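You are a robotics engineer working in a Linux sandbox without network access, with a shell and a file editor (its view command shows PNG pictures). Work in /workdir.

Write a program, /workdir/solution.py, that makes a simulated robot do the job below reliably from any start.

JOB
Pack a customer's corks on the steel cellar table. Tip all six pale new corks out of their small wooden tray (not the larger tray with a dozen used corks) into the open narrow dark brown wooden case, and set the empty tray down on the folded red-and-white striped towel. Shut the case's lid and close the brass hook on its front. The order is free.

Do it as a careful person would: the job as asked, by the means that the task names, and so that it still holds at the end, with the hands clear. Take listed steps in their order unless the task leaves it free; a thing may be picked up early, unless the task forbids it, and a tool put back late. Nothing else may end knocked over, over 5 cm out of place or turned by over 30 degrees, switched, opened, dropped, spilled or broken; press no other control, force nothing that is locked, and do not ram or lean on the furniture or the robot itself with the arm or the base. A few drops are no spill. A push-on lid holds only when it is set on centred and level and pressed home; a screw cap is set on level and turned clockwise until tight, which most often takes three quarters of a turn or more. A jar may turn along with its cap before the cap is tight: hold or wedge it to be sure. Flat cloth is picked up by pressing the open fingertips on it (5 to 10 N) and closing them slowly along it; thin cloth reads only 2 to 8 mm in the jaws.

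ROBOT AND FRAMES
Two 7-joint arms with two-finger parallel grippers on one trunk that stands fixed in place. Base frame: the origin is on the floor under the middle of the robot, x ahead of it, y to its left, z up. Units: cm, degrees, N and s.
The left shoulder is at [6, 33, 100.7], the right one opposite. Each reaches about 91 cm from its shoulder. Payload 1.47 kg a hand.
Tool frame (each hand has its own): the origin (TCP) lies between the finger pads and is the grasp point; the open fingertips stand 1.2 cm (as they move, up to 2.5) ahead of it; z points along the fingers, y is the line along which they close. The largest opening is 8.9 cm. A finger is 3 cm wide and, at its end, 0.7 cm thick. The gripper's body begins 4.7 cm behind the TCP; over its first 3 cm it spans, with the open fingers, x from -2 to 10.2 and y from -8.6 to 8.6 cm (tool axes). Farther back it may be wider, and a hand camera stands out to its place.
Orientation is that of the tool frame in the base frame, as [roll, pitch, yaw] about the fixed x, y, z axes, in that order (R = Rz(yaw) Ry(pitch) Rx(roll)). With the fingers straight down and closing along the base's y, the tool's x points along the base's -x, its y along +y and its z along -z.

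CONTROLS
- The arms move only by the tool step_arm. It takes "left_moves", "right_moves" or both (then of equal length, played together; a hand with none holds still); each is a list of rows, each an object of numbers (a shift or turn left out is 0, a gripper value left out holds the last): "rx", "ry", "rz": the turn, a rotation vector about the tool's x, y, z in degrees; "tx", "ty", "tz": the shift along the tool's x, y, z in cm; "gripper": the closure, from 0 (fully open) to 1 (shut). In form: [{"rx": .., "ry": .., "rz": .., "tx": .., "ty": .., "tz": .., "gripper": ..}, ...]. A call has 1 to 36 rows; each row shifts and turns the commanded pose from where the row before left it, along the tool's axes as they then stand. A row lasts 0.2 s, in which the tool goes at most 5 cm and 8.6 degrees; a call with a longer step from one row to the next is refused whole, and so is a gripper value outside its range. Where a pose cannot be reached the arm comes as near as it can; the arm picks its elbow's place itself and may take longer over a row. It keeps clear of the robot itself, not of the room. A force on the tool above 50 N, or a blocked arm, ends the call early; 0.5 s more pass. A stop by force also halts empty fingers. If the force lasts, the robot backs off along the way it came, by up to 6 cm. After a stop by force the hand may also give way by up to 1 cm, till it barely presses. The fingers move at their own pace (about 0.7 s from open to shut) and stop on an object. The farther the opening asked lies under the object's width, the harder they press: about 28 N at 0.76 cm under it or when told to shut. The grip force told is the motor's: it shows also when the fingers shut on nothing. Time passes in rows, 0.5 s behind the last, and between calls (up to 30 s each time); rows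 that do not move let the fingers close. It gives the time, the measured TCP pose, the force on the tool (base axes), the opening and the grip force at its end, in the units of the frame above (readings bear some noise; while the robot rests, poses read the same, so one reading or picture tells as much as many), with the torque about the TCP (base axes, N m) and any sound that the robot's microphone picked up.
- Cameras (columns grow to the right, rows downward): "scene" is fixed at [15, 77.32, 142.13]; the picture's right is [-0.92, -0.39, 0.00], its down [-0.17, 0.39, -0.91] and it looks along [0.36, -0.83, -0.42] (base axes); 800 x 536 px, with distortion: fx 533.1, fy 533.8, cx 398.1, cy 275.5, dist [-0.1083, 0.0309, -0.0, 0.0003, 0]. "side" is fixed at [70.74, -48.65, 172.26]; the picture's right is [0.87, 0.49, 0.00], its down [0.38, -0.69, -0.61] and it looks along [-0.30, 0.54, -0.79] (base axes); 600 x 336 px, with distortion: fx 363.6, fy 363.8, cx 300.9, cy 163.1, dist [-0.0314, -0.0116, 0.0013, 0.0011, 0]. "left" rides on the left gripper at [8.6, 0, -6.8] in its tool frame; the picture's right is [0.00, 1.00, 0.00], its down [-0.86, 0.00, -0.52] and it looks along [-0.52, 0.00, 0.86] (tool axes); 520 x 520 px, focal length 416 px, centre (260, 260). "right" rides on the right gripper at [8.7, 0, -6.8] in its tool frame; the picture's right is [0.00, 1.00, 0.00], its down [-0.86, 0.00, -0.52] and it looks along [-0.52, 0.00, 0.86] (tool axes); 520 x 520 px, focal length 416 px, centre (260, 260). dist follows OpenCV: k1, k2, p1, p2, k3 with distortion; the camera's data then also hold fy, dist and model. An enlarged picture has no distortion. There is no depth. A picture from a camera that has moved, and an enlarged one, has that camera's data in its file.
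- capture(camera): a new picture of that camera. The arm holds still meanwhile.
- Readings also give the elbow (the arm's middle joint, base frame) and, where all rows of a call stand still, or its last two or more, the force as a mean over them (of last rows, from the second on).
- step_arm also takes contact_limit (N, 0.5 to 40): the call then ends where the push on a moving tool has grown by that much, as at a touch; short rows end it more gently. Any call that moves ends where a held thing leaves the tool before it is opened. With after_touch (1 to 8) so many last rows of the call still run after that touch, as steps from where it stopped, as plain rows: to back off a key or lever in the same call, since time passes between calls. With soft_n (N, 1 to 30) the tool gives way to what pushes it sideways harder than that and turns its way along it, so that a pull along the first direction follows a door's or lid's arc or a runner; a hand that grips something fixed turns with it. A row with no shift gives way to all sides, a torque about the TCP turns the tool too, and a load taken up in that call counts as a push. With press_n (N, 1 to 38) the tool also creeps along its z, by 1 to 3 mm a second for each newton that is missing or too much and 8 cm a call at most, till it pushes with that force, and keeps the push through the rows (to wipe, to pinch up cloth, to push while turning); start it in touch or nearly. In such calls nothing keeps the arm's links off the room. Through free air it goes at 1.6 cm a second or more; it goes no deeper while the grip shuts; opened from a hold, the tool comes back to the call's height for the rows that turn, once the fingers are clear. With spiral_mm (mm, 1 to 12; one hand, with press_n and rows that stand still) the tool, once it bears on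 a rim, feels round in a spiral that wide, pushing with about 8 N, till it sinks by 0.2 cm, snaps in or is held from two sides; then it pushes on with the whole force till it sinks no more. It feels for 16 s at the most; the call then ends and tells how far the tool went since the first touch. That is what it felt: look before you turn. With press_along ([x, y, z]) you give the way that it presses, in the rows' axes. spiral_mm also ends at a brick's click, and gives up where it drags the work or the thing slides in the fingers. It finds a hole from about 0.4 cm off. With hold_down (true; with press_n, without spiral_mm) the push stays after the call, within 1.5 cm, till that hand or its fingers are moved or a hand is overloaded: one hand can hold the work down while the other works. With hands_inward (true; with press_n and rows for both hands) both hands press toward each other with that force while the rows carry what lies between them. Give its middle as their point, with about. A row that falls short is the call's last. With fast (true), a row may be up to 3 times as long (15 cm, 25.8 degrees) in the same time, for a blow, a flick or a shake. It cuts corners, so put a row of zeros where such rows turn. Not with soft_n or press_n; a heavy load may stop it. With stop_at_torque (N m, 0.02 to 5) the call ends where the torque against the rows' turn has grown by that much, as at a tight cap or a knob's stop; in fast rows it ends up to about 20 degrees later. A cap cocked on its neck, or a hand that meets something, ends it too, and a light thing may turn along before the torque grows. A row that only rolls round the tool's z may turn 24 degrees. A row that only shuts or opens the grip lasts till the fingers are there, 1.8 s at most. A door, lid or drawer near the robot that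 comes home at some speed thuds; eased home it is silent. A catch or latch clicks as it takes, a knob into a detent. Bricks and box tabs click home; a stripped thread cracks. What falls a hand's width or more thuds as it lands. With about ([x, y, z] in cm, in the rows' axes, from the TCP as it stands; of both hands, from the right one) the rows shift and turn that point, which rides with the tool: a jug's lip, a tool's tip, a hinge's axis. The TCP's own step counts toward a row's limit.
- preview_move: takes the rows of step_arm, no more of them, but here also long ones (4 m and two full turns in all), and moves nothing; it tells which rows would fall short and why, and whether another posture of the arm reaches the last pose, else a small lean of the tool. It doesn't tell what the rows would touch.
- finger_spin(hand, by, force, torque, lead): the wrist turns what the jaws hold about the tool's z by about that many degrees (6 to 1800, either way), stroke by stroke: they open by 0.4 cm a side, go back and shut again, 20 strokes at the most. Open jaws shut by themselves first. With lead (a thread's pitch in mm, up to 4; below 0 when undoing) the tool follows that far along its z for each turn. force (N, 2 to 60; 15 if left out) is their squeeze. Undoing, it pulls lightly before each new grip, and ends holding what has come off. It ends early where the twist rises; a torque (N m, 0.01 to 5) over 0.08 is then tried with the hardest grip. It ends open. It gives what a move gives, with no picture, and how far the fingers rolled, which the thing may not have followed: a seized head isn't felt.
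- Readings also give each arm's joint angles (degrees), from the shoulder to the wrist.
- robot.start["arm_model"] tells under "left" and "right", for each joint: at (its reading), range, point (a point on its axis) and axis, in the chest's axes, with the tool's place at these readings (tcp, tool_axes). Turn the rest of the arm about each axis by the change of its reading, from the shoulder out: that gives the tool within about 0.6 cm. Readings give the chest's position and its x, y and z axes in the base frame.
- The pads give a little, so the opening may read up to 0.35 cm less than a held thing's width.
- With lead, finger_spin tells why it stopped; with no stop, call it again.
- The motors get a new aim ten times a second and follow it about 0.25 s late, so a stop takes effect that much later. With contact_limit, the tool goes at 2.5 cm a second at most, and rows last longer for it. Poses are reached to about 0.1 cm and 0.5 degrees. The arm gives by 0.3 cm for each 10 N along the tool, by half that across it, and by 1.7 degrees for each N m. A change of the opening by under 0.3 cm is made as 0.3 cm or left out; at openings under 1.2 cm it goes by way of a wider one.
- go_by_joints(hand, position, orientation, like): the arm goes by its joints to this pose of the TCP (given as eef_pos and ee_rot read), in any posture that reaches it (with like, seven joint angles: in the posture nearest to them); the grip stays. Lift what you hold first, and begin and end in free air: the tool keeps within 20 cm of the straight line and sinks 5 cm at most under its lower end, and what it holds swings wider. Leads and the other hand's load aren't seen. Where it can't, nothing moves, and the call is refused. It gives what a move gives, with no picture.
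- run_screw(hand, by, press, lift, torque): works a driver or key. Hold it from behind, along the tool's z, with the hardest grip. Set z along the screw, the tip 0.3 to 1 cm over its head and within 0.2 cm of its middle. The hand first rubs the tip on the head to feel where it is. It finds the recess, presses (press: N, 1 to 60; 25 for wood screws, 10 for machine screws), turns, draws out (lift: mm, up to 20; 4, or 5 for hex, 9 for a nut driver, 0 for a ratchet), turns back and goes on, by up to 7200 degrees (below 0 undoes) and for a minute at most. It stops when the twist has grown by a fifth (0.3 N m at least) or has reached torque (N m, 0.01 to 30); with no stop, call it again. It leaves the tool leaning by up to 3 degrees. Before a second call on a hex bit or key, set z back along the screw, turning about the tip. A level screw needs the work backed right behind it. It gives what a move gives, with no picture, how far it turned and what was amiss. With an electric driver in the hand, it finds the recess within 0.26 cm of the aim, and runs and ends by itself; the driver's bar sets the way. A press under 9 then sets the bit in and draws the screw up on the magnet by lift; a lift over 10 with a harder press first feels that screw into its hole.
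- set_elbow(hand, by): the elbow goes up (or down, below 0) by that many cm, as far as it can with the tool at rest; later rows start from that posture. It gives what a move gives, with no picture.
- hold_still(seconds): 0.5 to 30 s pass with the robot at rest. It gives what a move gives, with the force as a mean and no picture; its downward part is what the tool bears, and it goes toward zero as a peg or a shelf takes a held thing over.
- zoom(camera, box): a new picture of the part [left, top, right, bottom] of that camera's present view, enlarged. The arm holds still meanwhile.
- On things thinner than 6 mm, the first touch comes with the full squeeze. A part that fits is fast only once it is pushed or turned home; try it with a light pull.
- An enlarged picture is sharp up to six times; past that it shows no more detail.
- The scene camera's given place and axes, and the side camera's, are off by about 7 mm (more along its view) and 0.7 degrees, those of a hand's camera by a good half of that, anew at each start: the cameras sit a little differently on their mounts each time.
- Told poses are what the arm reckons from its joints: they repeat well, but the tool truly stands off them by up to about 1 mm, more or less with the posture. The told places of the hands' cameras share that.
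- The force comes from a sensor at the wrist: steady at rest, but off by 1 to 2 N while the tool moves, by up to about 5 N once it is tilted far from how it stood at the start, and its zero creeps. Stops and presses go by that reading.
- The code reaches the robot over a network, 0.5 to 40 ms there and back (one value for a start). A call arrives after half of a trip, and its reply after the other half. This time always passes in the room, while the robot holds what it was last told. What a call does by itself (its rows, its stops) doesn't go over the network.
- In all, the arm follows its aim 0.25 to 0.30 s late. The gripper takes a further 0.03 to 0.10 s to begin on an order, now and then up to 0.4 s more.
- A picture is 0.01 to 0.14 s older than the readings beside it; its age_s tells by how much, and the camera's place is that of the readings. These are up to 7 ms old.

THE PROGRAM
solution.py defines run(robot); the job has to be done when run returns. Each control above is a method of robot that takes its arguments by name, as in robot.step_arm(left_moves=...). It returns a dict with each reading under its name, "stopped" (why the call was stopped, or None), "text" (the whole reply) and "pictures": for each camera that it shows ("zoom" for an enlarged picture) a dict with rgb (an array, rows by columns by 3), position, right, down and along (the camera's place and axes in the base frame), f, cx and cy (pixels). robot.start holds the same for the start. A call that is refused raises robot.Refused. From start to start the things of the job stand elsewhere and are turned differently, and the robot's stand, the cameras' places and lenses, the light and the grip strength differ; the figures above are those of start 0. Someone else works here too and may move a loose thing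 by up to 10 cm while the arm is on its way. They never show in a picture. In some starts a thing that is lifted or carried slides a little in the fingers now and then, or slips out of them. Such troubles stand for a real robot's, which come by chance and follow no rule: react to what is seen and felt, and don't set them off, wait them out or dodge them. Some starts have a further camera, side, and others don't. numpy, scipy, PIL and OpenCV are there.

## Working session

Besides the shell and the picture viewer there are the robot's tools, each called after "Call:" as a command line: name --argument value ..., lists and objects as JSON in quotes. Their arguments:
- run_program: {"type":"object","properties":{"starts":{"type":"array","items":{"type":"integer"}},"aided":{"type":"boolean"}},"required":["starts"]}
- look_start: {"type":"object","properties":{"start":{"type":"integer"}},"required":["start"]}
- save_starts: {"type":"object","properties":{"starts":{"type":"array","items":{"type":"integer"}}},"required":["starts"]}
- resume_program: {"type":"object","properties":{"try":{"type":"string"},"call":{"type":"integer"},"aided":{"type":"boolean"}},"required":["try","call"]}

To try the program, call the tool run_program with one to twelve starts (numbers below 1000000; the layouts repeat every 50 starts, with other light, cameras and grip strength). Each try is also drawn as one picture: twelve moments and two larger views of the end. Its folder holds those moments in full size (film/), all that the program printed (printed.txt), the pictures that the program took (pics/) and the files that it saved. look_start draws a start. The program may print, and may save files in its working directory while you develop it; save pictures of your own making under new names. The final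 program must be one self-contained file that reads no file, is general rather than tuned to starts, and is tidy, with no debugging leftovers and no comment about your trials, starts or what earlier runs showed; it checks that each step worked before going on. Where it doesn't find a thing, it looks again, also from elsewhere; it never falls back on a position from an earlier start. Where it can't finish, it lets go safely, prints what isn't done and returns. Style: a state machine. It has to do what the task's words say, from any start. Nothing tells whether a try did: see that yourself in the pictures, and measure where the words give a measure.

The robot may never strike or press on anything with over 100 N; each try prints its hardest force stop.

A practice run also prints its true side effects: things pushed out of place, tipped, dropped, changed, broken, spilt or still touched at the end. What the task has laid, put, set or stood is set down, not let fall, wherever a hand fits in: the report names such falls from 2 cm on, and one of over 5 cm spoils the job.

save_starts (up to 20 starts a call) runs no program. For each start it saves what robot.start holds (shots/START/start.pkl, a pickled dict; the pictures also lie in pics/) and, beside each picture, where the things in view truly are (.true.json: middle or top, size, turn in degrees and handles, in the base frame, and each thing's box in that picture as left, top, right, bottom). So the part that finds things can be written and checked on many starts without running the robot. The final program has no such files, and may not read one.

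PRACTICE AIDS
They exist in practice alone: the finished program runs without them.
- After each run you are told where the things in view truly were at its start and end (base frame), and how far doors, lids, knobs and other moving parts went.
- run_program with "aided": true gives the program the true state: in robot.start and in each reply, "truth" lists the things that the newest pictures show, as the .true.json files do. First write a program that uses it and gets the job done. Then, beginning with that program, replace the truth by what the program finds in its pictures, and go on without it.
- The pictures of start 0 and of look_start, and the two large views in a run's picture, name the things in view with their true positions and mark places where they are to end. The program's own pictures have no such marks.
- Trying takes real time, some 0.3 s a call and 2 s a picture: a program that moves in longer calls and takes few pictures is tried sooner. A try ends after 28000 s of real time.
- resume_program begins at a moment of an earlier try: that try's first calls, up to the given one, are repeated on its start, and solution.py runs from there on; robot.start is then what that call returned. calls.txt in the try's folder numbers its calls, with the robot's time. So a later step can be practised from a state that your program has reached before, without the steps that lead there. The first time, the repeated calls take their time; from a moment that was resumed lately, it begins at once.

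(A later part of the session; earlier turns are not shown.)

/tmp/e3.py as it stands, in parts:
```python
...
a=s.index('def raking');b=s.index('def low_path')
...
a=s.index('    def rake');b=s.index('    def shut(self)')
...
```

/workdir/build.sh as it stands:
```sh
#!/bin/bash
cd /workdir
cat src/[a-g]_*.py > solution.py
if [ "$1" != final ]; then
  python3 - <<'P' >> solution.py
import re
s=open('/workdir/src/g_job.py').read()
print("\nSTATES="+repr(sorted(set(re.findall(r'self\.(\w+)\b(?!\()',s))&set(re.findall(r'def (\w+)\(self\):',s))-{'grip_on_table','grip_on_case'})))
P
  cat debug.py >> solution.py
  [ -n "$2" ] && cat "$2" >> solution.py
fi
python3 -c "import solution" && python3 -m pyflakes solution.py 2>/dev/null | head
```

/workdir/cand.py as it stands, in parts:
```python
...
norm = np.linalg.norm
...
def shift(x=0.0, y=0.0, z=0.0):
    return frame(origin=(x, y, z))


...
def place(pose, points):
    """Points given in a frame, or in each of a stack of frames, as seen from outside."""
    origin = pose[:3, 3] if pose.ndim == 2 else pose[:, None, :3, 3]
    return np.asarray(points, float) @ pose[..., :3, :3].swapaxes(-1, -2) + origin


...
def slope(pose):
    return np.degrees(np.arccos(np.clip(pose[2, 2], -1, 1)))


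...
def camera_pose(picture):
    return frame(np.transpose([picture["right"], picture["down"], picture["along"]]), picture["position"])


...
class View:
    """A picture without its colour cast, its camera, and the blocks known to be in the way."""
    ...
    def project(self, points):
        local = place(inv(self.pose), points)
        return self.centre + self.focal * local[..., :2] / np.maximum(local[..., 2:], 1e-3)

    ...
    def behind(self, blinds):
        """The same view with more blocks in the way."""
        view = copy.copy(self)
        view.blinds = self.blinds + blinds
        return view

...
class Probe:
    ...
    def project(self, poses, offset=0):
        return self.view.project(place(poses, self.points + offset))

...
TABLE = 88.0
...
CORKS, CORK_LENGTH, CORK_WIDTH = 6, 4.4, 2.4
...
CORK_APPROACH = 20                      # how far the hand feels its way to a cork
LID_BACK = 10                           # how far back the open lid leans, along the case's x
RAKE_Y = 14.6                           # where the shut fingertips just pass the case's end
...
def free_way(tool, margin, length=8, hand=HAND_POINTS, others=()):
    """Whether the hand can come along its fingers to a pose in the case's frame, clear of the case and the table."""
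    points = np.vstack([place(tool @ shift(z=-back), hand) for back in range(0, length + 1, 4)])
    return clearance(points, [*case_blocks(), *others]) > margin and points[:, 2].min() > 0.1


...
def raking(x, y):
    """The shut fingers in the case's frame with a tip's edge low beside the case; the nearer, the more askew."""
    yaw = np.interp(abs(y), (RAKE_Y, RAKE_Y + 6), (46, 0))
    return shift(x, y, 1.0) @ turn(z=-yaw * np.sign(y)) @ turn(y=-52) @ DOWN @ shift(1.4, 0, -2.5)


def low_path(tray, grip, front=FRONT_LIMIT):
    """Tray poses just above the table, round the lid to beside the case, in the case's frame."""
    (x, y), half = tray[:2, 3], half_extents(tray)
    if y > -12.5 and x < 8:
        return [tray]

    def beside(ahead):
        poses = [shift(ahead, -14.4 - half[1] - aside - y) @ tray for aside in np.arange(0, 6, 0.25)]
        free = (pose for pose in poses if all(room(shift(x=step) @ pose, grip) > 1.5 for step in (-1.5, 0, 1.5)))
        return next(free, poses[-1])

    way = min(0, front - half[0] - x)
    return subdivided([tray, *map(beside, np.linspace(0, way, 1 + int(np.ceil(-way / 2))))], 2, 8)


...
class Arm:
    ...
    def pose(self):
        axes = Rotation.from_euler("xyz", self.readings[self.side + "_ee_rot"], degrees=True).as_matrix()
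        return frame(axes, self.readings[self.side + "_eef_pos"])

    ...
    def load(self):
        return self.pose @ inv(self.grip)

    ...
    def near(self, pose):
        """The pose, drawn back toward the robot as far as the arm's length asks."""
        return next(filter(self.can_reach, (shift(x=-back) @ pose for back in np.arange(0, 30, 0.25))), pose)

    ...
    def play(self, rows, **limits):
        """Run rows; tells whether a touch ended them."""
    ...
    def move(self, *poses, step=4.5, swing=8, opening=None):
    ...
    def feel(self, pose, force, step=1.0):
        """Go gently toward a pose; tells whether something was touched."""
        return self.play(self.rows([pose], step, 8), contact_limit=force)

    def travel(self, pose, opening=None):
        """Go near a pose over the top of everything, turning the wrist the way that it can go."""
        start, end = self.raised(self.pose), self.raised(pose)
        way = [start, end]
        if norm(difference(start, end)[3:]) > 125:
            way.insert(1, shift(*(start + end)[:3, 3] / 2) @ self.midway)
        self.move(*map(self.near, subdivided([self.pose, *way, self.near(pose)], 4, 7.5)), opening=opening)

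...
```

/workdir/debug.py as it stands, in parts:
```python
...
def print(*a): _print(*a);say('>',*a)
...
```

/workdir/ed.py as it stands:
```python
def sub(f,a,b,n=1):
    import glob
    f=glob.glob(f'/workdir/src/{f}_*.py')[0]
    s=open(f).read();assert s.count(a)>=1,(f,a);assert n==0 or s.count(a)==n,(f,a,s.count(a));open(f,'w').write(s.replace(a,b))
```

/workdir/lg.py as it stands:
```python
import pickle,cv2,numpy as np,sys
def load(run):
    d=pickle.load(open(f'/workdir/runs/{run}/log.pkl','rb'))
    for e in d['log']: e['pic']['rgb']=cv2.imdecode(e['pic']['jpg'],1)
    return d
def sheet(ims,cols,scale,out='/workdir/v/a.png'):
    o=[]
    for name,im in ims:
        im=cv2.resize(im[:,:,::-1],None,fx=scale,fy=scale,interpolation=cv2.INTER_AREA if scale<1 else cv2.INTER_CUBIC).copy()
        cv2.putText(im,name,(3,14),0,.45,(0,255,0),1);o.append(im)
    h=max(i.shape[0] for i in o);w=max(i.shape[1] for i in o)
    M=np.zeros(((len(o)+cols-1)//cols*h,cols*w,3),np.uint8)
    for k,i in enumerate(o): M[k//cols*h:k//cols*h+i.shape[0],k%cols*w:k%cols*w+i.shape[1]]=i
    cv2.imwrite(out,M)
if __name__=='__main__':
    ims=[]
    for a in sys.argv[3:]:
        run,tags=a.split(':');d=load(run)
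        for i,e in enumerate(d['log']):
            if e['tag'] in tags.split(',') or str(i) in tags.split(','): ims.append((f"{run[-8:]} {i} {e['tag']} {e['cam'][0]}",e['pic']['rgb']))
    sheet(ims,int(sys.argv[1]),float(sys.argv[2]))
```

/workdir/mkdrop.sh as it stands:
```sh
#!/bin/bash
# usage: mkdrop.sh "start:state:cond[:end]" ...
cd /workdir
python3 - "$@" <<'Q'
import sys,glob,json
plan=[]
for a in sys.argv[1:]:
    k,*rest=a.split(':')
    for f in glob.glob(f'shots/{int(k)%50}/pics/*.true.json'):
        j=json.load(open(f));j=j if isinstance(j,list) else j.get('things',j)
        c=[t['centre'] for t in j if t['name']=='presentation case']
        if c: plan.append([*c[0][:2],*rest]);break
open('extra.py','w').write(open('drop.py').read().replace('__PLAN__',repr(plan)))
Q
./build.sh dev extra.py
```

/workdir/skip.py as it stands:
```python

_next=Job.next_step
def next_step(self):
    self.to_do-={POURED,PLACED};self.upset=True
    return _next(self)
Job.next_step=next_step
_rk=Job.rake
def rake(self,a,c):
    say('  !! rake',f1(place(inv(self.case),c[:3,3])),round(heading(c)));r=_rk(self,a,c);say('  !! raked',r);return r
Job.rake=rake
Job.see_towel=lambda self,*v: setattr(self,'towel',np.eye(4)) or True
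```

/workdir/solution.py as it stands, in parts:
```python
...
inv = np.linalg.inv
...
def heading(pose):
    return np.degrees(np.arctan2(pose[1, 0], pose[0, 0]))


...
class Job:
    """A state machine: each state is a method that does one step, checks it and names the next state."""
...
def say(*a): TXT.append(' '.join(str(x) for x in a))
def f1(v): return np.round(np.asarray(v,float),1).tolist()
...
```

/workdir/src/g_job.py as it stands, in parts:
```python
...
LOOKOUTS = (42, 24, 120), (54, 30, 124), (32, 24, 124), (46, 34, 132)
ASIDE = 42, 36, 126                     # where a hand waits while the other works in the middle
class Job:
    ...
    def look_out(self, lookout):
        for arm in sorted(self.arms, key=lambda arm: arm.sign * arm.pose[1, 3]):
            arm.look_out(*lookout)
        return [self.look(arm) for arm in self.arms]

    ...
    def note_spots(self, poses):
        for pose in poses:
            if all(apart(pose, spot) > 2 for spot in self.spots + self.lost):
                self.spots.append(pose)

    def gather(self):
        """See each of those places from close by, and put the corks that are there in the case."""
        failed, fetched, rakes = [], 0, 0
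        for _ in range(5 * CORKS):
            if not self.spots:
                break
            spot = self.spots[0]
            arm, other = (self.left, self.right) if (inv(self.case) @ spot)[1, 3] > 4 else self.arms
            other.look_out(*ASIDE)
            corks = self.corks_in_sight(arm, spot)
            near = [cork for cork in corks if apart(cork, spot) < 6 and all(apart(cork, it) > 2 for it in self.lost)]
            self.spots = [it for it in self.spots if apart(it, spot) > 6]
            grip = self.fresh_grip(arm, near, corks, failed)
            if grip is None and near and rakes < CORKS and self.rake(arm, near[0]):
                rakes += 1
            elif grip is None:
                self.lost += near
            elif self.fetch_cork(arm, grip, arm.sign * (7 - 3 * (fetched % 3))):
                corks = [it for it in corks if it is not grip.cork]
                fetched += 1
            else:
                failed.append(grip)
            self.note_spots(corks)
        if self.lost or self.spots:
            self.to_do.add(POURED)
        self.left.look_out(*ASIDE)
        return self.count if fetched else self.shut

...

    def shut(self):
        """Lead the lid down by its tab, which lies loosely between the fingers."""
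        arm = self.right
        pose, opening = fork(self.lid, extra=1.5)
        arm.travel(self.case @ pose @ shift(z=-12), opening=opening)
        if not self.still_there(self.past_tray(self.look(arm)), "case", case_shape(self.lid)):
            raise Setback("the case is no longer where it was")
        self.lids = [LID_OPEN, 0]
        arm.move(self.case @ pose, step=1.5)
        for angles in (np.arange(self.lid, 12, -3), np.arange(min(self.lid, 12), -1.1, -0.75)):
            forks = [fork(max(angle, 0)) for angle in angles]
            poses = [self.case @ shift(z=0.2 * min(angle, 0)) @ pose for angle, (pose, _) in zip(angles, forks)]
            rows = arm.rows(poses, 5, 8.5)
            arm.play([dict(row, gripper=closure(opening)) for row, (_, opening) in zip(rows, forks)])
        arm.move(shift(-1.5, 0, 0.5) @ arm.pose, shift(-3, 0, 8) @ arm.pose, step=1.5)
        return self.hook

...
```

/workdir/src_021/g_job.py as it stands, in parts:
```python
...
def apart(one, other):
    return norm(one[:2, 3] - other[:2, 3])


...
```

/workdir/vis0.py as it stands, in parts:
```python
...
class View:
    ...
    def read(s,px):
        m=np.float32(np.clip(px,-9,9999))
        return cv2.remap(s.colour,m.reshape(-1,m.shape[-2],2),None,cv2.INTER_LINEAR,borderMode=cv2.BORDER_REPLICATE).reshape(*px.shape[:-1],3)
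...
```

```bash
cd /workdir; for t in 381 419 459; do awk -v t=$t '$2>t-1 && $2<t+9' runs/036_start81079/calls.txt | tr '\n' '|'; echo; done; python3 - <<'E'
import sys;sys.path.insert(0,'/workdir')
from cand import *
import lg
L=lg.load('036_start81079')['log']
print([(i,[round(q) for q in e['read']['right_joint angles'][:3:2]]) for i,e in enumerate(L) if e['cam']=='right' and e['tag']=='gather'][::3])
V=[View(L[i]['pic'],camera_pose(L[i]['pic'])@L[i]['mount'],L[i]['white']) for i in(15,17)];case=L[17]['case']
P=np.array([[x,y,z] for x,z in((11,3),(11,4),(12,4),(12,5)) for y in(-20,-24)],float);ims=[]
for v,i in zip(V,(15,17)):
    im=L[i]['pic']['rgb'].copy();c=v.project(place(case,[[11,-22,3]]))[0];a=np.maximum(0,(c-70).astype(int));im=cv2.resize(im[a[1]:a[1]+140,a[0]:a[0]+140],None,fx=3,fy=3,interpolation=cv2.INTER_CUBIC)
    for k,q in enumerate(v.project(place(case,P))): cv2.circle(im,tuple(((q-a)*3+1).astype(int).tolist()),2,[(255,0,0),(0,255,0),(0,128,255),(255,255,255)][k//2],-1)
    ims.append((str(i),im))
lg.sheet(ims,2,1.0)
E
```

```text
181 381.2 s step_arm|182 383.1 s step_arm|183 384.3 s step_arm|
198 419.0 s step_arm|199 421.0 s step_arm|200 422.1 s step_arm|
215 458.9 s step_arm|216 463.2 s step_arm|217 465.9 s step_arm|218 467.0 s step_arm|
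[(15, [4, 0]), (18, [11, -2]), (24, [8, -6]), (27, [13, -2]), (30, [4, 8]), (33, [-2, 9]), (36, [5, 0]), (39, [5, -2]), (42, [12, -8]), (45, [9, -9]), (48, [109, -78]), (51, [145, -103]), (54, [118, -68]), (57, [145, -86]), (60, [121, -66]), (63, [144, -83])]
```

View /workdir/v/a.png

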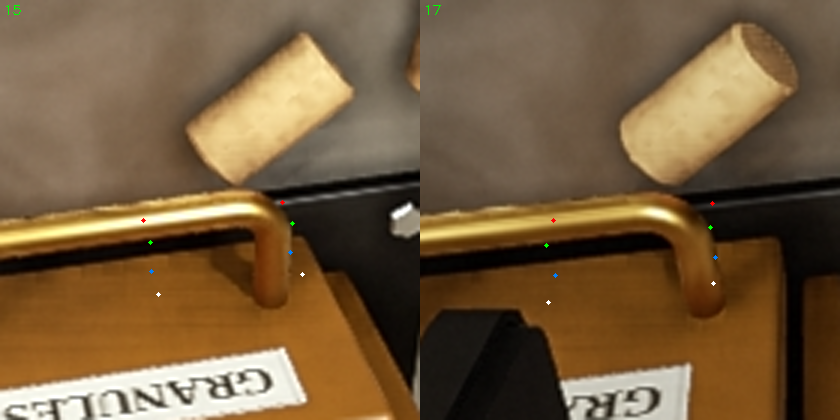

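```bash
cd /workdir; python3 - <<'E'
from ed import sub
sub('g','''        if arm.pose[2, 3] < behind[2, 3] + 2:
            arm.feel(self.case @ raking(1, y), force=8, step=0.5)
''','''        above = arm.pose[2, 3] - behind[2, 3]
        if above < 3:
            rows = arm.rows([shift(z=above) @ self.case @ raking(1, y)], 0.26, 8)
            arm.play(rows, press_n=3, press_along=(-behind[2, :3]).tolist())
''')
sub('g','''            other.look_out(*ASIDE)
''','''            other.look_out(*ASIDE)
            arm.look_out(*LOOKOUTS[0])
''')
sub('g','''        self.left.look_out(*ASIDE)
        return self.count if''','''        self.left.look_out(*ASIDE)
        self.right.look_out(*LOOKOUTS[0])
        return self.count if''')
E
./build.sh dev skip.py
```

```text
(no output)
```

Call:
resume_program --try "032_start81079" --call 80 --aided true

```text
start 81079: the program ran to its end; ended at 662 s after 212 calls; force stops 0; side effects: none; picture: runs/037_start81079/film.png
truly, at the start (base frame, cm): cork tray middle [64.7, -20.4, 89.1], turned -170.0 degrees; presentation case middle [65.8, 3.0, 91.7], turned -90.0 degrees; new cork middle [68.6, -16.8, 90.8], turned 140.0 degrees; new cork middle [64.2, -17.6, 90.8], turned -167.0 degrees; new cork middle [59.8, -18.4, 90.8], turned -114.0 degrees; new cork middle [69.6, -22.3, 90.8], turned 175.0 degrees; new cork middle [65.2, -23.1, 90.8], turned -88.0 degrees; new cork middle [60.8, -23.9, 90.8], turned 45.0 degrees; folded tea towel middle [61.5, 27.3, 88.8], turned 107.0 degrees; sommelier case lid middle [73.8, 3.0, 100.9], turned to 105.0 degrees (shut 0.0, open 105.0); sommelier case hook middle [59.3, 4.6, 92.6], turned to 70.0 degrees (shut 0.0, open 70.0)
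truly, at the end (base frame, cm): cork tray middle [61.0, 27.2, 90.8], turned -90.0 degrees; presentation case middle [65.8, 2.6, 91.7], turned -89.0 degrees; new cork middle [68.6, -4.4, 89.8], turned -2.0 degrees; new cork middle [66.5, 12.7, 89.8], turned -81.0 degrees; new cork middle [69.4, 5.9, 89.9], turned -179.0 degrees; new cork middle [65.7, 6.1, 89.8], turned -115.0 degrees; new cork middle [67.4, 0.8, 89.8], turned -154.0 degrees; folded tea towel middle [61.5, 27.3, 88.8], turned 107.0 degrees; sommelier case lid middle [65.8, 2.5, 96.3], turned to -0.0 degrees (shut 0.0, open 105.0); sommelier case hook middle [59.3, 2.9, 94.1], turned to 0.0 degrees (shut 0.0, open 70.0)
truly, parts that move: sommelier case lid turns from 0 (shut) to 105 (open) degrees: 105 at the start, -0 to 105 on the way, -0 at the end; sommelier case hook turns from 0 (shut) to 70 (open) degrees: 70 at the start, -0 to 70 on the way, 0 at the end; cork mill front roller turns from 0 (shut) to 360 (open) degrees: 0 at the start, 0 to 0 on the way, 0 at the end; cork mill rear roller turns from 0 (shut) to 360 (open) degrees: 0 at the start, 0 to 0 on the way, 0 at the end; cork mill drawer slides from 0 (shut) to 120 (open) mm: 0 at the start, 0 to 0 on the way, -0 at the end; cork mill crank turns from 0 (shut) to 360 (open) degrees: 0 at the start, 0 to 0 on the way, 0 at the end
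Done: tip the corks into the case
Done: set the tray down on the towel
Done: shut the lid
Done: close the hook
```

```bash
cd /workdir; sed -n '/^gather/,/^shut/p' runs/037_start81079/debug.txt | cut -c1-110 | grep -v '^  #[0-9]* [lr]'
```

```text
gather 201.0
  !! fetch [9.0, -19.9, 1.2] 123 4.4 6.0 z [0.6, 0.3, -0.8] cam [0.7, 0.3, 0.6]
    r 228.2 [-1.6, 0.6, 0.5] 5.99  stopped in row 20 (right hand): the force on the tool changed by as mu
  !! got False
  !! rake [6.8, -14.2, 1.2] 166
    r 261.2 [0.0, 0.1, 0.6] 0.0  stopped in row 21 (right hand): the force on the tool changed by as mu
  !! raked True
   joints right [15.6, -17.4, -6.5, 96.9, 8.1, 98.5, -169.4] None
  !! rake [9.0, -20.0, 1.2] 130
    r 301.9 [-0.4, 0.6, 0.5] 0.0  stopped in row 20 (right hand): the force on the tool changed by as mu
  !! raked True
   joints right [15.8, -17.2, -6.6, 96.7, 8.0, 98.7, -169.4] None
  !! fetch [-2.6, -14.1, 1.2] 169 4.4 5.7 z [0.1, 0.3, -0.9] cam [0.2, 0.9, 0.3]
  !! got True
   joints right [15.9, -17.2, -6.6, 96.5, 8.0, 98.7, -169.1] None
  !! fetch [8.9, -19.9, 1.2] 123 4.4 6.2 z [0.5, 0.1, -0.9] cam [-0.8, -0.2, -0.5]
    r 396.2 [-1.2, 0.2, 0.8] 6.24  stopped in row 19 (right hand): the force on the tool changed by as mu
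  !! got False
   joints right [14.6, -17.4, -5.7, 96.9, 8.4, 98.5, -169.4] None
  !! fetch [9.0, -19.9, 1.2] 129 4.4 6.2 z [0.2, 0.3, -0.9] cam [0.5, 0.8, 0.3]
    r 427.0 [-1.5, 0.6, 1.0] 6.24  stopped in row 17 (right hand): the force on the tool changed by as mu
  !! got False
  !! rake [9.0, -19.9, 1.2] 129
    r 459.2 [-0.7, 1.2, 0.2] 0.0  stopped in row 20 (right hand): the force on the tool changed by as mu
  !! raked True
   joints right [15.9, -17.1, -6.6, 96.6, 7.9, 98.7, -168.9] None
  !! rake [8.6, -19.8, 1.2] 129
    r 516.1 [-0.2, 0.6, 0.2] 0.0  stopped in row 19 (right hand): the force on the tool changed by as mu
  !! raked True
   joints right [16.1, -17.3, -6.7, 96.9, 7.8, 98.4, -169.0] None
  !! fetch [7.8, -19.5, 1.2] 129 4.4 6.0 z [0.6, 0.3, -0.8] cam [0.7, 0.4, 0.6]
  !! got True
count 593.4
search 599.3
shut 623.7
```

```bash
cd /workdir; rm -rf src_037; cp -r src src_037; python3 lg.py 2 0.7 037_start81079:count
```

```text
(no output)
```

View /workdir/v/a.png

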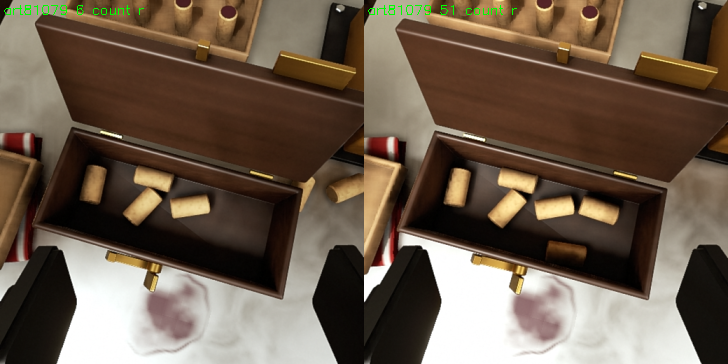

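```bash
cd /workdir; ./mkdrop.sh "12:carry:y>-17 and z>10" "8:carry:y>-15 and z>10" "13:carry:z>10.3" "20:carry:y>-18 and z>10" "21:carry:z>8.5" "26:carry:y>-16 and z>10"; tail -4 skip.py | head -3 > /dev/null; cat >> solution.py <<'E'

_rk=Job.rake
def rake(self,a,c):
    say('  !! rake',f1(place(inv(self.case),c[:3,3])),round(heading(c)));r=_rk(self,a,c);say('  !! raked',r);return r
Job.rake=rake
E
python3 -c "import solution"
```

```text
(no output)
```

Call:
run_program --starts '[12,8,13,20,21,26]' --aided true

```text
start 12: the program ran to its end; ended at 497 s after 227 calls; force stops 0; side effects: none; picture: runs/038_start12/film.png
truly, at the start (base frame, cm): cork tray middle [63.5, -19.0, 89.1], turned 180.0 degrees; presentation case middle [63.5, 3.0, 91.7], turned -90.0 degrees; new cork middle [68.0, -16.2, 90.8], turned 130.0 degrees; new cork middle [63.5, -16.2, 90.8], turned -177.0 degrees; new cork middle [59.0, -16.2, 90.8], turned -124.0 degrees; new cork middle [68.0, -21.8, 90.8], turned 165.0 degrees; new cork middle [63.5, -21.8, 90.8], turned -99.0 degrees; new cork middle [59.0, -21.8, 90.8], turned 35.0 degrees; folded tea towel middle [63.5, 25.0, 88.8], turned 90.0 degrees; sommelier case lid middle [71.5, 2.9, 100.9], turned to 105.0 degrees (shut 0.0, open 105.0); sommelier case hook middle [57.0, 4.6, 92.6], turned to 70.0 degrees (shut 0.0, open 70.0)
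truly, at the end (base frame, cm): cork tray middle [63.1, 25.4, 90.7], turned -90.0 degrees; presentation case middle [63.7, 2.3, 91.7], turned -88.0 degrees; new cork middle [64.7, -1.1, 91.0], turned -160.0 degrees; new cork middle [61.1, 6.0, 89.8], turned 149.0 degrees; new cork middle [66.8, -0.2, 89.8], turned 2.0 degrees; new cork middle [64.9, -4.6, 89.8], turned -157.0 degrees; new cork middle [61.8, -6.2, 89.8], turned -70.0 degrees; new cork middle [62.5, 2.8, 89.9], turned -16.0 degrees; folded tea towel middle [63.5, 25.0, 88.8], turned 90.0 degrees; sommelier case lid middle [63.7, 2.3, 96.3], turned to -0.0 degrees (shut 0.0, open 105.0); sommelier case hook middle [57.2, 2.6, 94.1], turned to 0.0 degrees (shut 0.0, open 70.0)
truly, parts that move: sommelier case lid turns from 0 (shut) to 105 (open) degrees: 105 at the start, -0 to 105 on the way, -0 at the end; sommelier case hook turns from 0 (shut) to 70 (open) degrees: 70 at the start, -0 to 70 on the way, 0 at the end; cork mill front roller turns from 0 (shut) to 360 (open) degrees: 0 at the start, 0 to 0 on the way, 0 at the end; cork mill drawer slides from 0 (shut) to 120 (open) mm: 0 at the start, 0 to 0 on the way, 0 at the end; cork mill rear roller turns from 0 (shut) to 360 (open) degrees: 0 at the start, 0 to 0 on the way, 0 at the end; cork mill crank turns from 0 (shut) to 360 (open) degrees: 0 at the start, 0 to 0 on the way, 0 at the end; haze meter door turns from 0 (shut) to 110 (open) degrees: 0 at the start, 0 to 0 on the way, 0 at the end
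carry: the right hand lost its hold
Not confirmed: tip the corks into the case (5 told apart in the case, none found outside it)
Done: set the tray down on the towel
Done: shut the lid
Done: close the hook

start 8: the program ran to its end; ended at 448 s after 197 calls; force stops 0; side effects: new cork on the floor; new cork on the floor; picture: runs/038_start8/film.png
truly, at the start (base frame, cm): cork tray middle [59.8, -35.7, 89.1], turned -2.0 degrees; presentation case middle [45.4, -7.0, 91.7], turned -90.0 degrees; new cork middle [55.2, -38.3, 90.8], turned -52.0 degrees; new cork middle [59.7, -38.5, 90.8], turned 1.0 degrees; new cork middle [64.2, -38.6, 90.8], turned 54.0 degrees; new cork middle [55.4, -32.7, 90.8], turned -17.0 degrees; new cork middle [59.9, -32.9, 90.8], turned 80.0 degrees; new cork middle [64.4, -33.0, 90.8], turned -147.0 degrees; folded tea towel middle [45.4, 15.0, 88.8], turned 90.0 degrees; sommelier case lid middle [53.4, -7.1, 100.9], turned to 105.0 degrees (shut 0.0, open 105.0); sommelier case hook middle [38.9, -5.4, 92.6], turned to 70.0 degrees (shut 0.0, open 70.0); measuring jug middle [41.9, -47.9, 95.2], turned -90.0 degrees
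truly, at the end (base frame, cm): cork tray middle [45.5, 15.7, 90.8], turned 90.0 degrees; presentation case middle [45.4, -7.5, 91.7], turned -89.0 degrees; new cork middle [28.3, -37.6, 2.2], turned -8.0 degrees; new cork middle [51.3, -44.9, 1.1], turned -119.0 degrees; new cork middle [45.7, -6.0, 90.9], turned 108.0 degrees; new cork middle [46.3, -14.7, 94.2], turned 91.0 degrees; new cork middle [45.9, -14.3, 90.9], turned -151.0 degrees; new cork middle [45.3, -9.9, 89.8], turned -91.0 degrees; folded tea towel middle [45.4, 15.0, 88.8], turned 90.0 degrees; sommelier case lid middle [45.3, -7.5, 96.3], turned to -0.0 degrees (shut 0.0, open 105.0); sommelier case hook middle [38.9, -7.1, 94.1], turned to 0.0 degrees (shut 0.0, open 70.0)
truly, parts that move: sommelier case lid turns from 0 (shut) to 105 (open) degrees: 105 at the start, -0 to 105 on the way, -0 at the end; sommelier case hook turns from 0 (shut) to 70 (open) degrees: 70 at the start, -0 to 70 on the way, 0 at the end; cork mill front roller turns from 0 (shut) to 360 (open) degrees: 0 at the start, 0 to 0 on the way, 0 at the end; haze meter power switch turns from 0 (shut) to 70 (open) degrees: 0 at the start, 0 to 0 on the way, 0 at the end; haze meter door turns from 0 (shut) to 110 (open) degrees: 0 at the start, 0 to 0 on the way, 0 at the end; cork mill drawer slides from 0 (shut) to 120 (open) mm: 0 at the start, 0 to 0 on the way, 0 at the end; cork mill crank turns from 0 (shut) to 360 (open) degrees: 0 at the start, 0 to 0 on the way, 0 at the end; cork mill rear roller turns from 0 (shut) to 360 (open) degrees: 0 at the start, 0 to 0 on the way, 0 at the end
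carry: the right hand lost its hold
Not confirmed: tip the corks into the case (3 told apart in the case, none found outside it)
Done: set the tray down on the towel
Done: shut the lid
Done: close the hook

start 13: the program ran to its end; ended at 320 s after 165 calls; force stops 0; side effects: none; picture: runs/038_start13/film.png
truly, at the start (base frame, cm): cork tray middle [61.4, -23.1, 89.1], turned -4.0 degrees; presentation case middle [70.3, -2.0, 91.7], turned -90.0 degrees; new cork middle [56.7, -25.6, 90.8], turned -54.0 degrees; new cork middle [61.2, -25.9, 90.8], turned -1.0 degrees; new cork middle [65.7, -26.2, 90.8], turned 52.0 degrees; new cork middle [57.1, -20.0, 90.8], turned -19.0 degrees; new cork middle [61.6, -20.3, 90.8], turned 78.0 degrees; new cork middle [66.1, -20.6, 90.8], turned -149.0 degrees; folded tea towel middle [70.3, 20.0, 88.8], turned 90.0 degrees; sommelier case lid middle [78.3, -2.1, 100.9], turned to 105.0 degrees (shut 0.0, open 105.0); sommelier case hook middle [63.8, -0.4, 92.6], turned to 70.0 degrees (shut 0.0, open 70.0)
truly, at the end (base frame, cm): cork tray middle [69.9, 20.4, 90.8], turned 90.0 degrees; presentation case middle [70.4, -2.4, 91.7], turned -89.0 degrees; new cork middle [72.5, -5.1, 89.8], turned 126.0 degrees; new cork middle [72.7, -0.6, 89.8], turned 76.0 degrees; new cork middle [71.5, 6.9, 89.8], turned -37.0 degrees; new cork middle [70.1, 2.3, 90.9], turned -2.0 degrees; new cork middle [69.8, -2.4, 89.8], turned 59.0 degrees; new cork middle [71.5, -9.5, 89.8], turned -90.0 degrees; folded tea towel middle [70.3, 20.0, 88.8], turned 90.0 degrees; sommelier case lid middle [70.3, -2.5, 96.3], turned to -0.0 degrees (shut 0.0, open 105.0); sommelier case hook middle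 [63.8, -2.1, 94.1], turned to 0.0 degrees (shut 0.0, open 70.0)
truly, parts that move: sommelier case lid turns from 0 (shut) to 105 (open) degrees: 105 at the start, -0 to 105 on the way, -0 at the end; sommelier case hook turns from 0 (shut) to 70 (open) degrees: 70 at the start, -0 to 70 on the way, 0 at the end; cork mill drawer slides from 0 (shut) to 120 (open) mm: 0 at the start, 0 to 0 on the way, 0 at the end; cork mill crank turns from 0 (shut) to 360 (open) degrees: 0 at the start, 0 to 0 on the way, 0 at the end; haze meter power switch turns from 0 (shut) to 70 (open) degrees: 0 at the start, 0 to 0 on the way, 0 at the end; haze meter door turns from 0 (shut) to 110 (open) degrees: 0 at the start, 0 to 0 on the way, 0 at the end
carry: the right hand lost its hold
Done: tip the corks into the case
Done: set the tray down on the towel
Done: shut the lid
Done: close the hook

start 20: the program ran to its end; ended at 820 s after 396 calls; force stops 0; side effects: none; picture: runs/038_start20/film.png
truly, at the start (base frame, cm): cork tray middle [55.1, -19.0, 89.1], turned -180.0 degrees; presentation case middle [55.1, 3.0, 91.7], turned -90.0 degrees; new cork middle [59.6, -16.2, 90.8], turned 130.0 degrees; new cork middle [55.1, -16.2, 90.8], turned -177.0 degrees; new cork middle [50.6, -16.2, 90.8], turned -124.0 degrees; new cork middle [59.6, -21.8, 90.8], turned 165.0 degrees; new cork middle [55.1, -21.8, 90.8], turned -99.0 degrees; new cork middle [50.6, -21.8, 90.8], turned 35.0 degrees; folded tea towel middle [55.1, 25.0, 88.8], turned 90.0 degrees; sommelier case lid middle [63.1, 3.0, 100.9], turned to 105.0 degrees (shut 0.0, open 105.0); sommelier case hook middle [48.6, 4.6, 92.6], turned to 70.0 degrees (shut 0.0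, open 70.0); measuring jug middle [51.6, -37.9, 95.2], turned -90.0 degrees
truly, at the end (base frame, cm): cork tray middle [54.9, 25.4, 90.8], turned -90.0 degrees; presentation case middle [55.3, 2.4, 91.7], turned -88.0 degrees; new cork middle [55.4, 11.9, 89.8], turned -60.0 degrees; new cork middle [54.0, -0.5, 89.8], turned 106.0 degrees; new cork middle [56.3, -4.4, 90.9], turned -98.0 degrees; new cork middle [55.3, -27.7, 89.1], turned -136.0 degrees; new cork middle [52.0, -28.7, 89.1], turned -162.0 degrees; new cork middle [47.9, -28.7, 89.1], turned 0.0 degrees; folded tea towel middle [55.1, 25.0, 88.8], turned 90.0 degrees; sommelier case lid middle [55.3, 2.3, 96.3], turned to -0.0 degrees (shut 0.0, open 105.0); sommelier case hook middle [48.8, 2.6, 94.1], turned to 0.0 degrees (shut 0.0, open 70.0)
truly, parts that move: sommelier case lid turns from 0 (shut) to 105 (open) degrees: 105 at the start, -0 to 105 on the way, -0 at the end; sommelier case hook turns from 0 (shut) to 70 (open) degrees: 70 at the start, -0 to 70 on the way, 0 at the end; cork mill drawer slides from 0 (shut) to 120 (open) mm: 0 at the start, 0 to 0 on the way, 0 at the end; cork mill front roller turns from 0 (shut) to 360 (open) degrees: 0 at the start, 0 to 0 on the way, 0 at the end; haze meter power switch turns from 0 (shut) to 70 (open) degrees: 0 at the start, 0 to 0 on the way, 0 at the end; cork mill rear roller turns from 0 (shut) to 360 (open) degrees: 0 at the start, 0 to 0 on the way, 0 at the end; cork mill crank turns from 0 (shut) to 360 (open) degrees: 0 at the start, 0 to 0 on the way, 0 at the end
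carry: the right hand lost its hold
Not done: tip the corks into the case
Done: set the tray down on the towel
Done: shut the lid
Done: close the hook

start 21: the program ran to its end; ended at 257 s after 139 calls; force stops 0; side effects: none; picture: runs/038_start21/film.png
truly, at the start (base frame, cm): cork tray middle [55.2, -29.8, 89.1], turned 11.0 degrees; presentation case middle [57.9, -7.0, 91.7], turned -90.0 degrees; new cork middle [51.3, -33.4, 90.8], turned -39.0 degrees; new cork middle [55.7, -32.6, 90.8], turned 13.0 degrees; new cork middle [60.1, -31.7, 90.8], turned 66.0 degrees; new cork middle [50.3, -27.9, 90.8], turned -4.0 degrees; new cork middle [54.7, -27.0, 90.8], turned 92.0 degrees; new cork middle [59.1, -26.2, 90.8], turned -135.0 degrees; folded tea towel middle [57.9, 15.0, 88.8], turned 90.0 degrees; sommelier case lid middle [65.9, -7.1, 100.9], turned to 105.0 degrees (shut 0.0, open 105.0); sommelier case hook middle [51.4, -5.4, 92.6], turned to 70.0 degrees (shut 0.0, open 70.0)
truly, at the end (base frame, cm): cork tray middle [57.6, 15.5, 90.8], turned 90.0 degrees; presentation case middle [58.0, -7.7, 91.7], turned -88.0 degrees; new cork middle [60.9, -10.7, 89.8], turned -179.0 degrees; new cork middle [60.3, -7.0, 89.8], turned 85.0 degrees; new cork middle [60.1, 0.9, 89.8], turned 81.0 degrees; new cork middle [55.1, -2.9, 89.8], turned 12.0 degrees; new cork middle [61.2, -3.3, 89.8], turned 0.0 degrees; new cork middle [57.7, -9.4, 90.7], turned -58.0 degrees; folded tea towel middle [57.9, 15.0, 88.8], turned 90.0 degrees; sommelier case lid middle [58.0, -7.8, 96.3], turned to -0.0 degrees (shut 0.0, open 105.0); sommelier case hook middle [51.5, -7.5, 94.1], turned to 0.0 degrees (shut 0.0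, open 70.0)
truly, parts that move: sommelier case lid turns from 0 (shut) to 105 (open) degrees: 105 at the start, -0 to 105 on the way, -0 at the end; sommelier case hook turns from 0 (shut) to 70 (open) degrees: 70 at the start, -0 to 70 on the way, 0 at the end; cork mill front roller turns from 0 (shut) to 360 (open) degrees: 0 at the start, 0 to 0 on the way, 0 at the end; cork mill drawer slides from 0 (shut) to 120 (open) mm: 0 at the start, 0 to 0 on the way, 0 at the end; cork mill crank turns from 0 (shut) to 360 (open) degrees: 0 at the start, 0 to 0 on the way, 0 at the end
carry: the right hand lost its hold
Done: tip the corks into the case
Done: set the tray down on the towel
Done: shut the lid
Done: close the hook

start 26: the program ran to its end; ended at 453 s after 216 calls; force stops 0; side effects: none; picture: runs/038_start26/film.png
truly, at the start (base frame, cm): cork tray middle [57.8, -23.5, 89.1], turned 0.0 degrees; presentation case middle [66.6, -2.0, 91.7], turned -90.0 degrees; new cork middle [53.3, -26.3, 90.8], turned -50.0 degrees; new cork middle [57.8, -26.3, 90.8], turned 3.0 degrees; new cork middle [62.3, -26.3, 90.8], turned 56.0 degrees; new cork middle [53.3, -20.7, 90.8], turned -15.0 degrees; new cork middle [57.8, -20.7, 90.8], turned 81.0 degrees; new cork middle [62.3, -20.7, 90.8], turned -145.0 degrees; folded tea towel middle [66.6, 20.0, 88.8], turned 90.0 degrees; sommelier case lid middle [74.6, -2.1, 100.9], turned to 105.0 degrees (shut 0.0, open 105.0); sommelier case hook middle [60.1, -0.4, 92.6], turned to 70.0 degrees (shut 0.0, open 70.0)
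truly, at the end (base frame, cm): cork tray middle [66.0, 20.1, 90.8], turned 90.0 degrees; presentation case middle [66.6, -2.2, 91.7], turned -89.0 degrees; new cork middle [68.9, -11.1, 89.8], turned -100.0 degrees; new cork middle [64.2, -33.1, 89.1], turned 0.0 degrees; new cork middle [73.4, -30.2, 89.1], turned -2.0 degrees; new cork middle [67.9, 2.5, 89.8], turned -141.0 degrees; new cork middle [61.6, -34.2, 89.1], turned 174.0 degrees; new cork middle [64.2, 7.1, 89.8], turned -48.0 degrees; folded tea towel middle [66.6, 20.0, 88.8], turned 90.0 degrees; sommelier case lid middle [66.5, -2.3, 96.3], turned to -0.0 degrees (shut 0.0, open 105.0); sommelier case hook middle [60.0, -1.8, 94.1], turned to 0.0 degrees (shut 0.0, open 70.0)
truly, parts that move: sommelier case lid turns from 0 (shut) to 105 (open) degrees: 105 at the start, -0 to 105 on the way, -0 at the end; sommelier case hook turns from 0 (shut) to 70 (open) degrees: 70 at the start, -0 to 70 on the way, 0 at the end; cork mill drawer slides from 0 (shut) to 120 (open) mm: 0 at the start, 0 to 0 on the way, -0 at the end; cork mill front roller turns from 0 (shut) to 360 (open) degrees: 0 at the start, 0 to 0 on the way, 0 at the end; cork mill rear roller turns from 0 (shut) to 360 (open) degrees: 0 at the start, 0 to 0 on the way, 0 at the end; cork mill crank turns from 0 (shut) to 360 (open) degrees: 0 at the start, 0 to 0 on the way, 0 at the end; haze meter door turns from 0 (shut) to 110 (open) degrees: 0 at the start, 0 to 0 on the way, 0 at the end
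carry: the right hand lost its hold
Not done: tip the corks into the case
Done: set the tray down on the towel
Done: shut the lid
Done: close the hook
```

```bash
cd /workdir; for s in 20 26; do echo == $s; sed -n '/^gather/,/^shut/p' runs/038_start$s/debug.txt | grep -v '^  #[0-9]* [lr]\|joints' | sed 's/stopped in row/row/; s/(right hand).*//' | tr '\n' ' ' | sed 's/!! fetch/\nF/g; s/!! rake /\nR/g; s/  */ /g' | cut -c1-150; echo; done; python3 - <<'E'
import lg
ims=[]
for s in(20,26):
    L=[e for e in lg.load(f'038_start{s}')['log'] if e['tag']=='gather' and e['cam']=='right']
    ims+=[(f'{s} first',L[2]['pic']['rgb']),(f'{s} last',L[-1]['pic']['rgb'])]
lg.sheet(ims,4,0.58)
E
```

```text
== 20
gather 189.6 
F [-3.0, -31.8, 1.2] 110 2.4 3.7 z [0.2, -0.5, -0.9] cam [-0.3, 0.8, -0.5] r 215.5 [-0.7, 0.1, 0.8] 3.67 row 20 !! got False 
F [-11.0, -29.7, 1.2] 75 2.4 3.7 z [-0.1, -0.5, -0.9] cam [0.2, 0.8, -0.5] r 246.4 [-0.4, 0.5, -0.1] 3.72 row 21 !! got True 
F [-6.9, -32.1, 1.2] 90 2.4 3.7 z [-0.0, -0.5, -0.9] cam [0.0, 0.9, -0.5] r 357.4 [-0.1, 0.4, -0.1] 3.64 row 21 !! got False 
F [-6.8, -32.1, 1.2] 90 2.4 3.7 z [-0.0, -0.3, -1.0] cam [0.0, 1.0, -0.3] r 385.7 [0.2, 0.7, 0.8] 3.67 row 20 !! got False 
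F [0.5, -30.9, 1.2] 138 2.4 3.7 z [0.4, -0.3, -0.9] cam [-0.6, 0.6, -0.5] r 412.4 [-0.1, 0.7, 0.9] 3.72 row 20 !! got False 
F [-2.8, -31.9, 1.2] 109 2.4 3.7 z [0.1, -0.2, -1.0] cam [-0.3, 0.9, -0.3] r 439.4 [0.0, 0.6, 0.9] 3.67 row 20 !! got False 
F [0.7, -30.8, 1.2] 135 2.4 3.7 z [0.2, -0.2, -1.0] cam [-0.7, 0.7, -0.3] r 467.2 [-0.4, 0.5, 0.1] 3.72 row 20 !! got False 
F [-2.8, -31.9, 1.2] 107 2.4 4.4 z [0.1, -0.5, -0.9] cam [-0.1, 0.9, -0.5] r 494.4 [-0.2, 0.6, 0.6] 4.39 row 20 !! got False 
F [0.6, -30.9, 1.2] 133 2.4 4.4 z [0.3, -0.4, -0.9] cam [-0.5, 0.7, -0.5] r 522.2 [-0.2, 0.4, 0.1] 4.32 row 19 !! got False 
F [-6.7, -32.1, 1.2] 90 2.4 4.9 z [0.2, -0.5, -0.9] cam [-0.3, 0.8, -0.5] r 551.6 [-0.2, 0.4, -0.3] 4.99 row 21 !! got False 
F [-2.7, -32.0, 1.2] 108 2.4 4.9 z [0.3, -0.4, -0.9] cam [-0.5, 0.7, -0.5] r 578.6 [-0.2, 0.3, 0.4] 4.99 row 19 !! got False 
F [-6.8, -32.1, 1.2] 91 2.4 4.9 z [-0.1, -0.5, -0.9] cam [0.3, 0.8, -0.5] r 607.5 [-0.1, 0.1, 1.0] 4.99 row 21 !! got False 
F [0.6, -30.9, 1.2] 134 2.4 4.9 z [0.4, -0.2, -0.9] cam [-0.8, 0.4, -0.5] r 634.8 [0.0, 0.2, 0.1] 4.99 row 20 !! got False 
R[-6.8, -32.1, 1.2] 91 !! raked False 
R[0.6, -30.9, 1.2] 135 !! raked False count 662.9 search 668.9 gather 696.9 shut 782.7 

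== 26
gather 187.3 
F [-9.9, -28.8, 1.2] 78 2.4 3.7 z [-0.1, -0.3, -1.0] cam [0.2, 0.9, -0.3] !! got True 
F [6.4, -28.3, 1.2] 89 2.4 4.4 z [0.0, -0.3, -1.0] cam [-0.1, 1.0, -0.3] r 258.3 [-1.4, -0.6, 0.2] 4.36 row 21 !! got False 
R[6.4, -28.2, 1.2] 89 !! raked False 
F [-2.9, -31.1, 1.2] 94 2.4 3.7 z [0.0, -0.5, -0.9] cam [-0.1, 0.9, -0.5] r 316.9 [0.0, 0.6, 1.0] 3.72 row 20 !! got False count 337.0 search 342.9 ga
F [-2.9, -31.1, 1.2] 94 2.4 3.7 z [0.0, -0.5, -0.9] cam [-0.1, 0.9, -0.5] r 395.9 [0.2, 0.3, 1.4] 3.76 row 20 !! got False shut 415.6 
```

View /workdir/v/a.png

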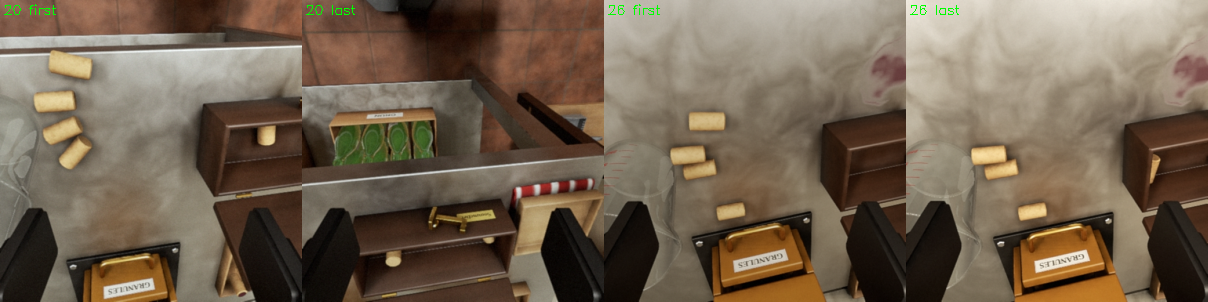

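```bash
cd /workdir; cat > /tmp/e4.py <<'E'
from ed import sub
sub('e','''def low_path(''','''def drawing(grip, length):
    """The shut fingers, leaning as for a grip, with a tip's edge on the cork once it is drawn so far their way."""
    back = grip.tool[:2, 2] / -norm(grip.tool[:2, 2])
    edge = place(grip.tool, (-1.5 * np.sign(grip.tool[2, 0]), 0, 2.5))
    return shift(*grip.cork[:2, 3] + length * back, TABLE + 2) @ shift(*-edge) @ grip.tool


def low_path(''')
s=open('src/g_job.py').read()
a=s.index('    def rake');b=s.index('    def shut(self)')
s=s[:a]+'''    def drag(self, arm, start, end, retreat):
        """Feel for a cork with the shut fingertips and draw it along the table under a light press."""
        arm.travel(start @ retreat, opening=0)
        arm.feel(start, force=3)
        above = arm.pose[2, 3] - start[2, 3]
        if above < 3:
            arm.play(arm.rows([shift(z=above) @ end], 0.26, 8), press_n=3, press_along=(-start[2, :3]).tolist())
        arm.move(arm.near(arm.pose @ retreat), step=3)

    def rake(self, arm, cork):
        """Draw a cork forward from beside the lid, where there is no room to grip it; tells whether it lay there."""
        x, y = (inv(self.case) @ cork)[:2, 3]
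        if not (0 < x < LID_BACK and 12.5 < arm.sign * y < 26):
            return False
        y = arm.sign * max(arm.sign * y, RAKE_Y)
        behind = self.case @ raking(min(x + 3, LID_BACK), y)
        self.drag(arm, behind, self.case @ raking(1, y), shift(*CORK_APPROACH * behind[2, :3]))
        self.note_spots([self.case @ shift(-1, y)])
        return True

    def single_out(self, arm, grip):
        """Draw a cork whose sides the fingers did not get at from between its neighbours, toward the case."""
        if grip.width != CORK_WIDTH or slope(grip.tool) > 170:
            return
        start = drawing(grip, 0)
        for end in (drawing(grip, length) for length in (5, 4, 3, 2)):
            if apart(end, self.case) < apart(start, self.case) and free_way(inv(self.case) @ end, 0.5, CORK_APPROACH):
                self.drag(arm, start, end, shift(z=-CORK_APPROACH))
                return

'''+s[b:]
open('src/g_job.py','w').write(s)
sub('g','''                failed.append(grip)
''','''                failed.append(grip)
                self.single_out(arm, grip)
''')
sub('g','arm.sign * (7 - 3 * (fetched % 3))','arm.sign * (7 - 2.8 * (fetched % CORKS))')
E
PYTHONPATH=. python3 /tmp/e4.py; cat >> skip.py <<'E'
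_dg=Job.drag
def drag(self,a,s,e,r):
    say('  !! drag',f1(place(inv(self.case),s[:3,3])),f1(place(inv(self.case),e[:3,3])));_dg(self,a,s,e,r)
Job.drag=drag
E
./build.sh dev skip.py; cat > fl.sh <<'E'
#!/bin/bash
for s in "$@"; do echo == $s; sed -n '/^gather/,/^shut/p' runs/$s/debug.txt | grep -v '^  #[0-9]* [lr]\|joints' | sed 's/stopped in row/row/; s/(right hand).*//; s/ cam \[[^]]*\]//; s/ r [0-9.]* \[[^]]*\] [0-9.]*//' | tr '\n' ' ' | sed 's/!! fetch/\nF/g; s/!! rake /\nR/g; s/  */ /g' | cut -c1-190; echo; done
E
chmod +x fl.sh; for s in 20 26; do t=$(grep '^search' runs/038_start$s/debug.txt | head -1 | cut -d' ' -f2); awk -v t=$t '$2>t-1 && $2<t+1' runs/038_start$s/calls.txt | tr '\n' '|'; echo; done
```

```text
77 158.7 s step_arm|78 158.7 s capture|
77 157.5 s step_arm|78 157.5 s capture|
```

Call:
resume_program --try "038_start20" --call 78 --aided true

```text
start 20: the program ran to its end; ended at 703 s after 247 calls; force stops 0; side effects: none; picture: runs/039_start20/film.png
truly, at the start (base frame, cm): cork tray middle [55.1, -19.0, 89.1], turned -180.0 degrees; presentation case middle [55.1, 3.0, 91.7], turned -90.0 degrees; new cork middle [59.6, -16.2, 90.8], turned 130.0 degrees; new cork middle [55.1, -16.2, 90.8], turned -177.0 degrees; new cork middle [50.6, -16.2, 90.8], turned -124.0 degrees; new cork middle [59.6, -21.8, 90.8], turned 165.0 degrees; new cork middle [55.1, -21.8, 90.8], turned -99.0 degrees; new cork middle [50.6, -21.8, 90.8], turned 35.0 degrees; folded tea towel middle [55.1, 25.0, 88.8], turned 90.0 degrees; sommelier case lid middle [63.1, 3.0, 100.9], turned to 105.0 degrees (shut 0.0, open 105.0); sommelier case hook middle [48.6, 4.6, 92.6], turned to 70.0 degrees (shut 0.0, open 70.0);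 measuring jug middle [51.6, -37.9, 95.2], turned -90.0 degrees
truly, at the end (base frame, cm): cork tray middle [54.9, 25.4, 90.8], turned -90.0 degrees; presentation case middle [55.3, 2.4, 91.7], turned -88.0 degrees; new cork middle [55.4, 12.0, 89.8], turned -60.0 degrees; new cork middle [54.0, -0.4, 89.8], turned 105.0 degrees; new cork middle [56.8, -6.8, 90.9], turned -53.0 degrees; new cork middle [58.4, -3.5, 89.9], turned -159.0 degrees; new cork middle [58.1, 1.2, 89.9], turned -153.0 degrees; new cork middle [56.0, 4.3, 90.9], turned -141.0 degrees; folded tea towel middle [55.1, 25.0, 88.8], turned 90.0 degrees; sommelier case lid middle [55.2, 2.4, 96.3], turned to -0.0 degrees (shut 0.0, open 105.0); sommelier case hook middle [48.7, 2.7, 94.1], turned to 0.0 degrees (shut 0.0, open 70.0)
truly, parts that move: sommelier case lid turns from 0 (shut) to 105 (open) degrees: 105 at the start, -0 to 105 on the way, -0 at the end; sommelier case hook turns from 0 (shut) to 70 (open) degrees: 70 at the start, -0 to 70 on the way, 0 at the end; cork mill drawer slides from 0 (shut) to 120 (open) mm: 0 at the start, 0 to 0 on the way, 0 at the end; cork mill front roller turns from 0 (shut) to 360 (open) degrees: 0 at the start, 0 to 0 on the way, 0 at the end; haze meter power switch turns from 0 (shut) to 70 (open) degrees: 0 at the start, 0 to 0 on the way, 0 at the end; cork mill rear roller turns from 0 (shut) to 360 (open) degrees: 0 at the start, 0 to 0 on the way, 0 at the end
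Done: tip the corks into the case
Done: set the tray down on the towel
Done: shut the lid
Done: close the hook
```

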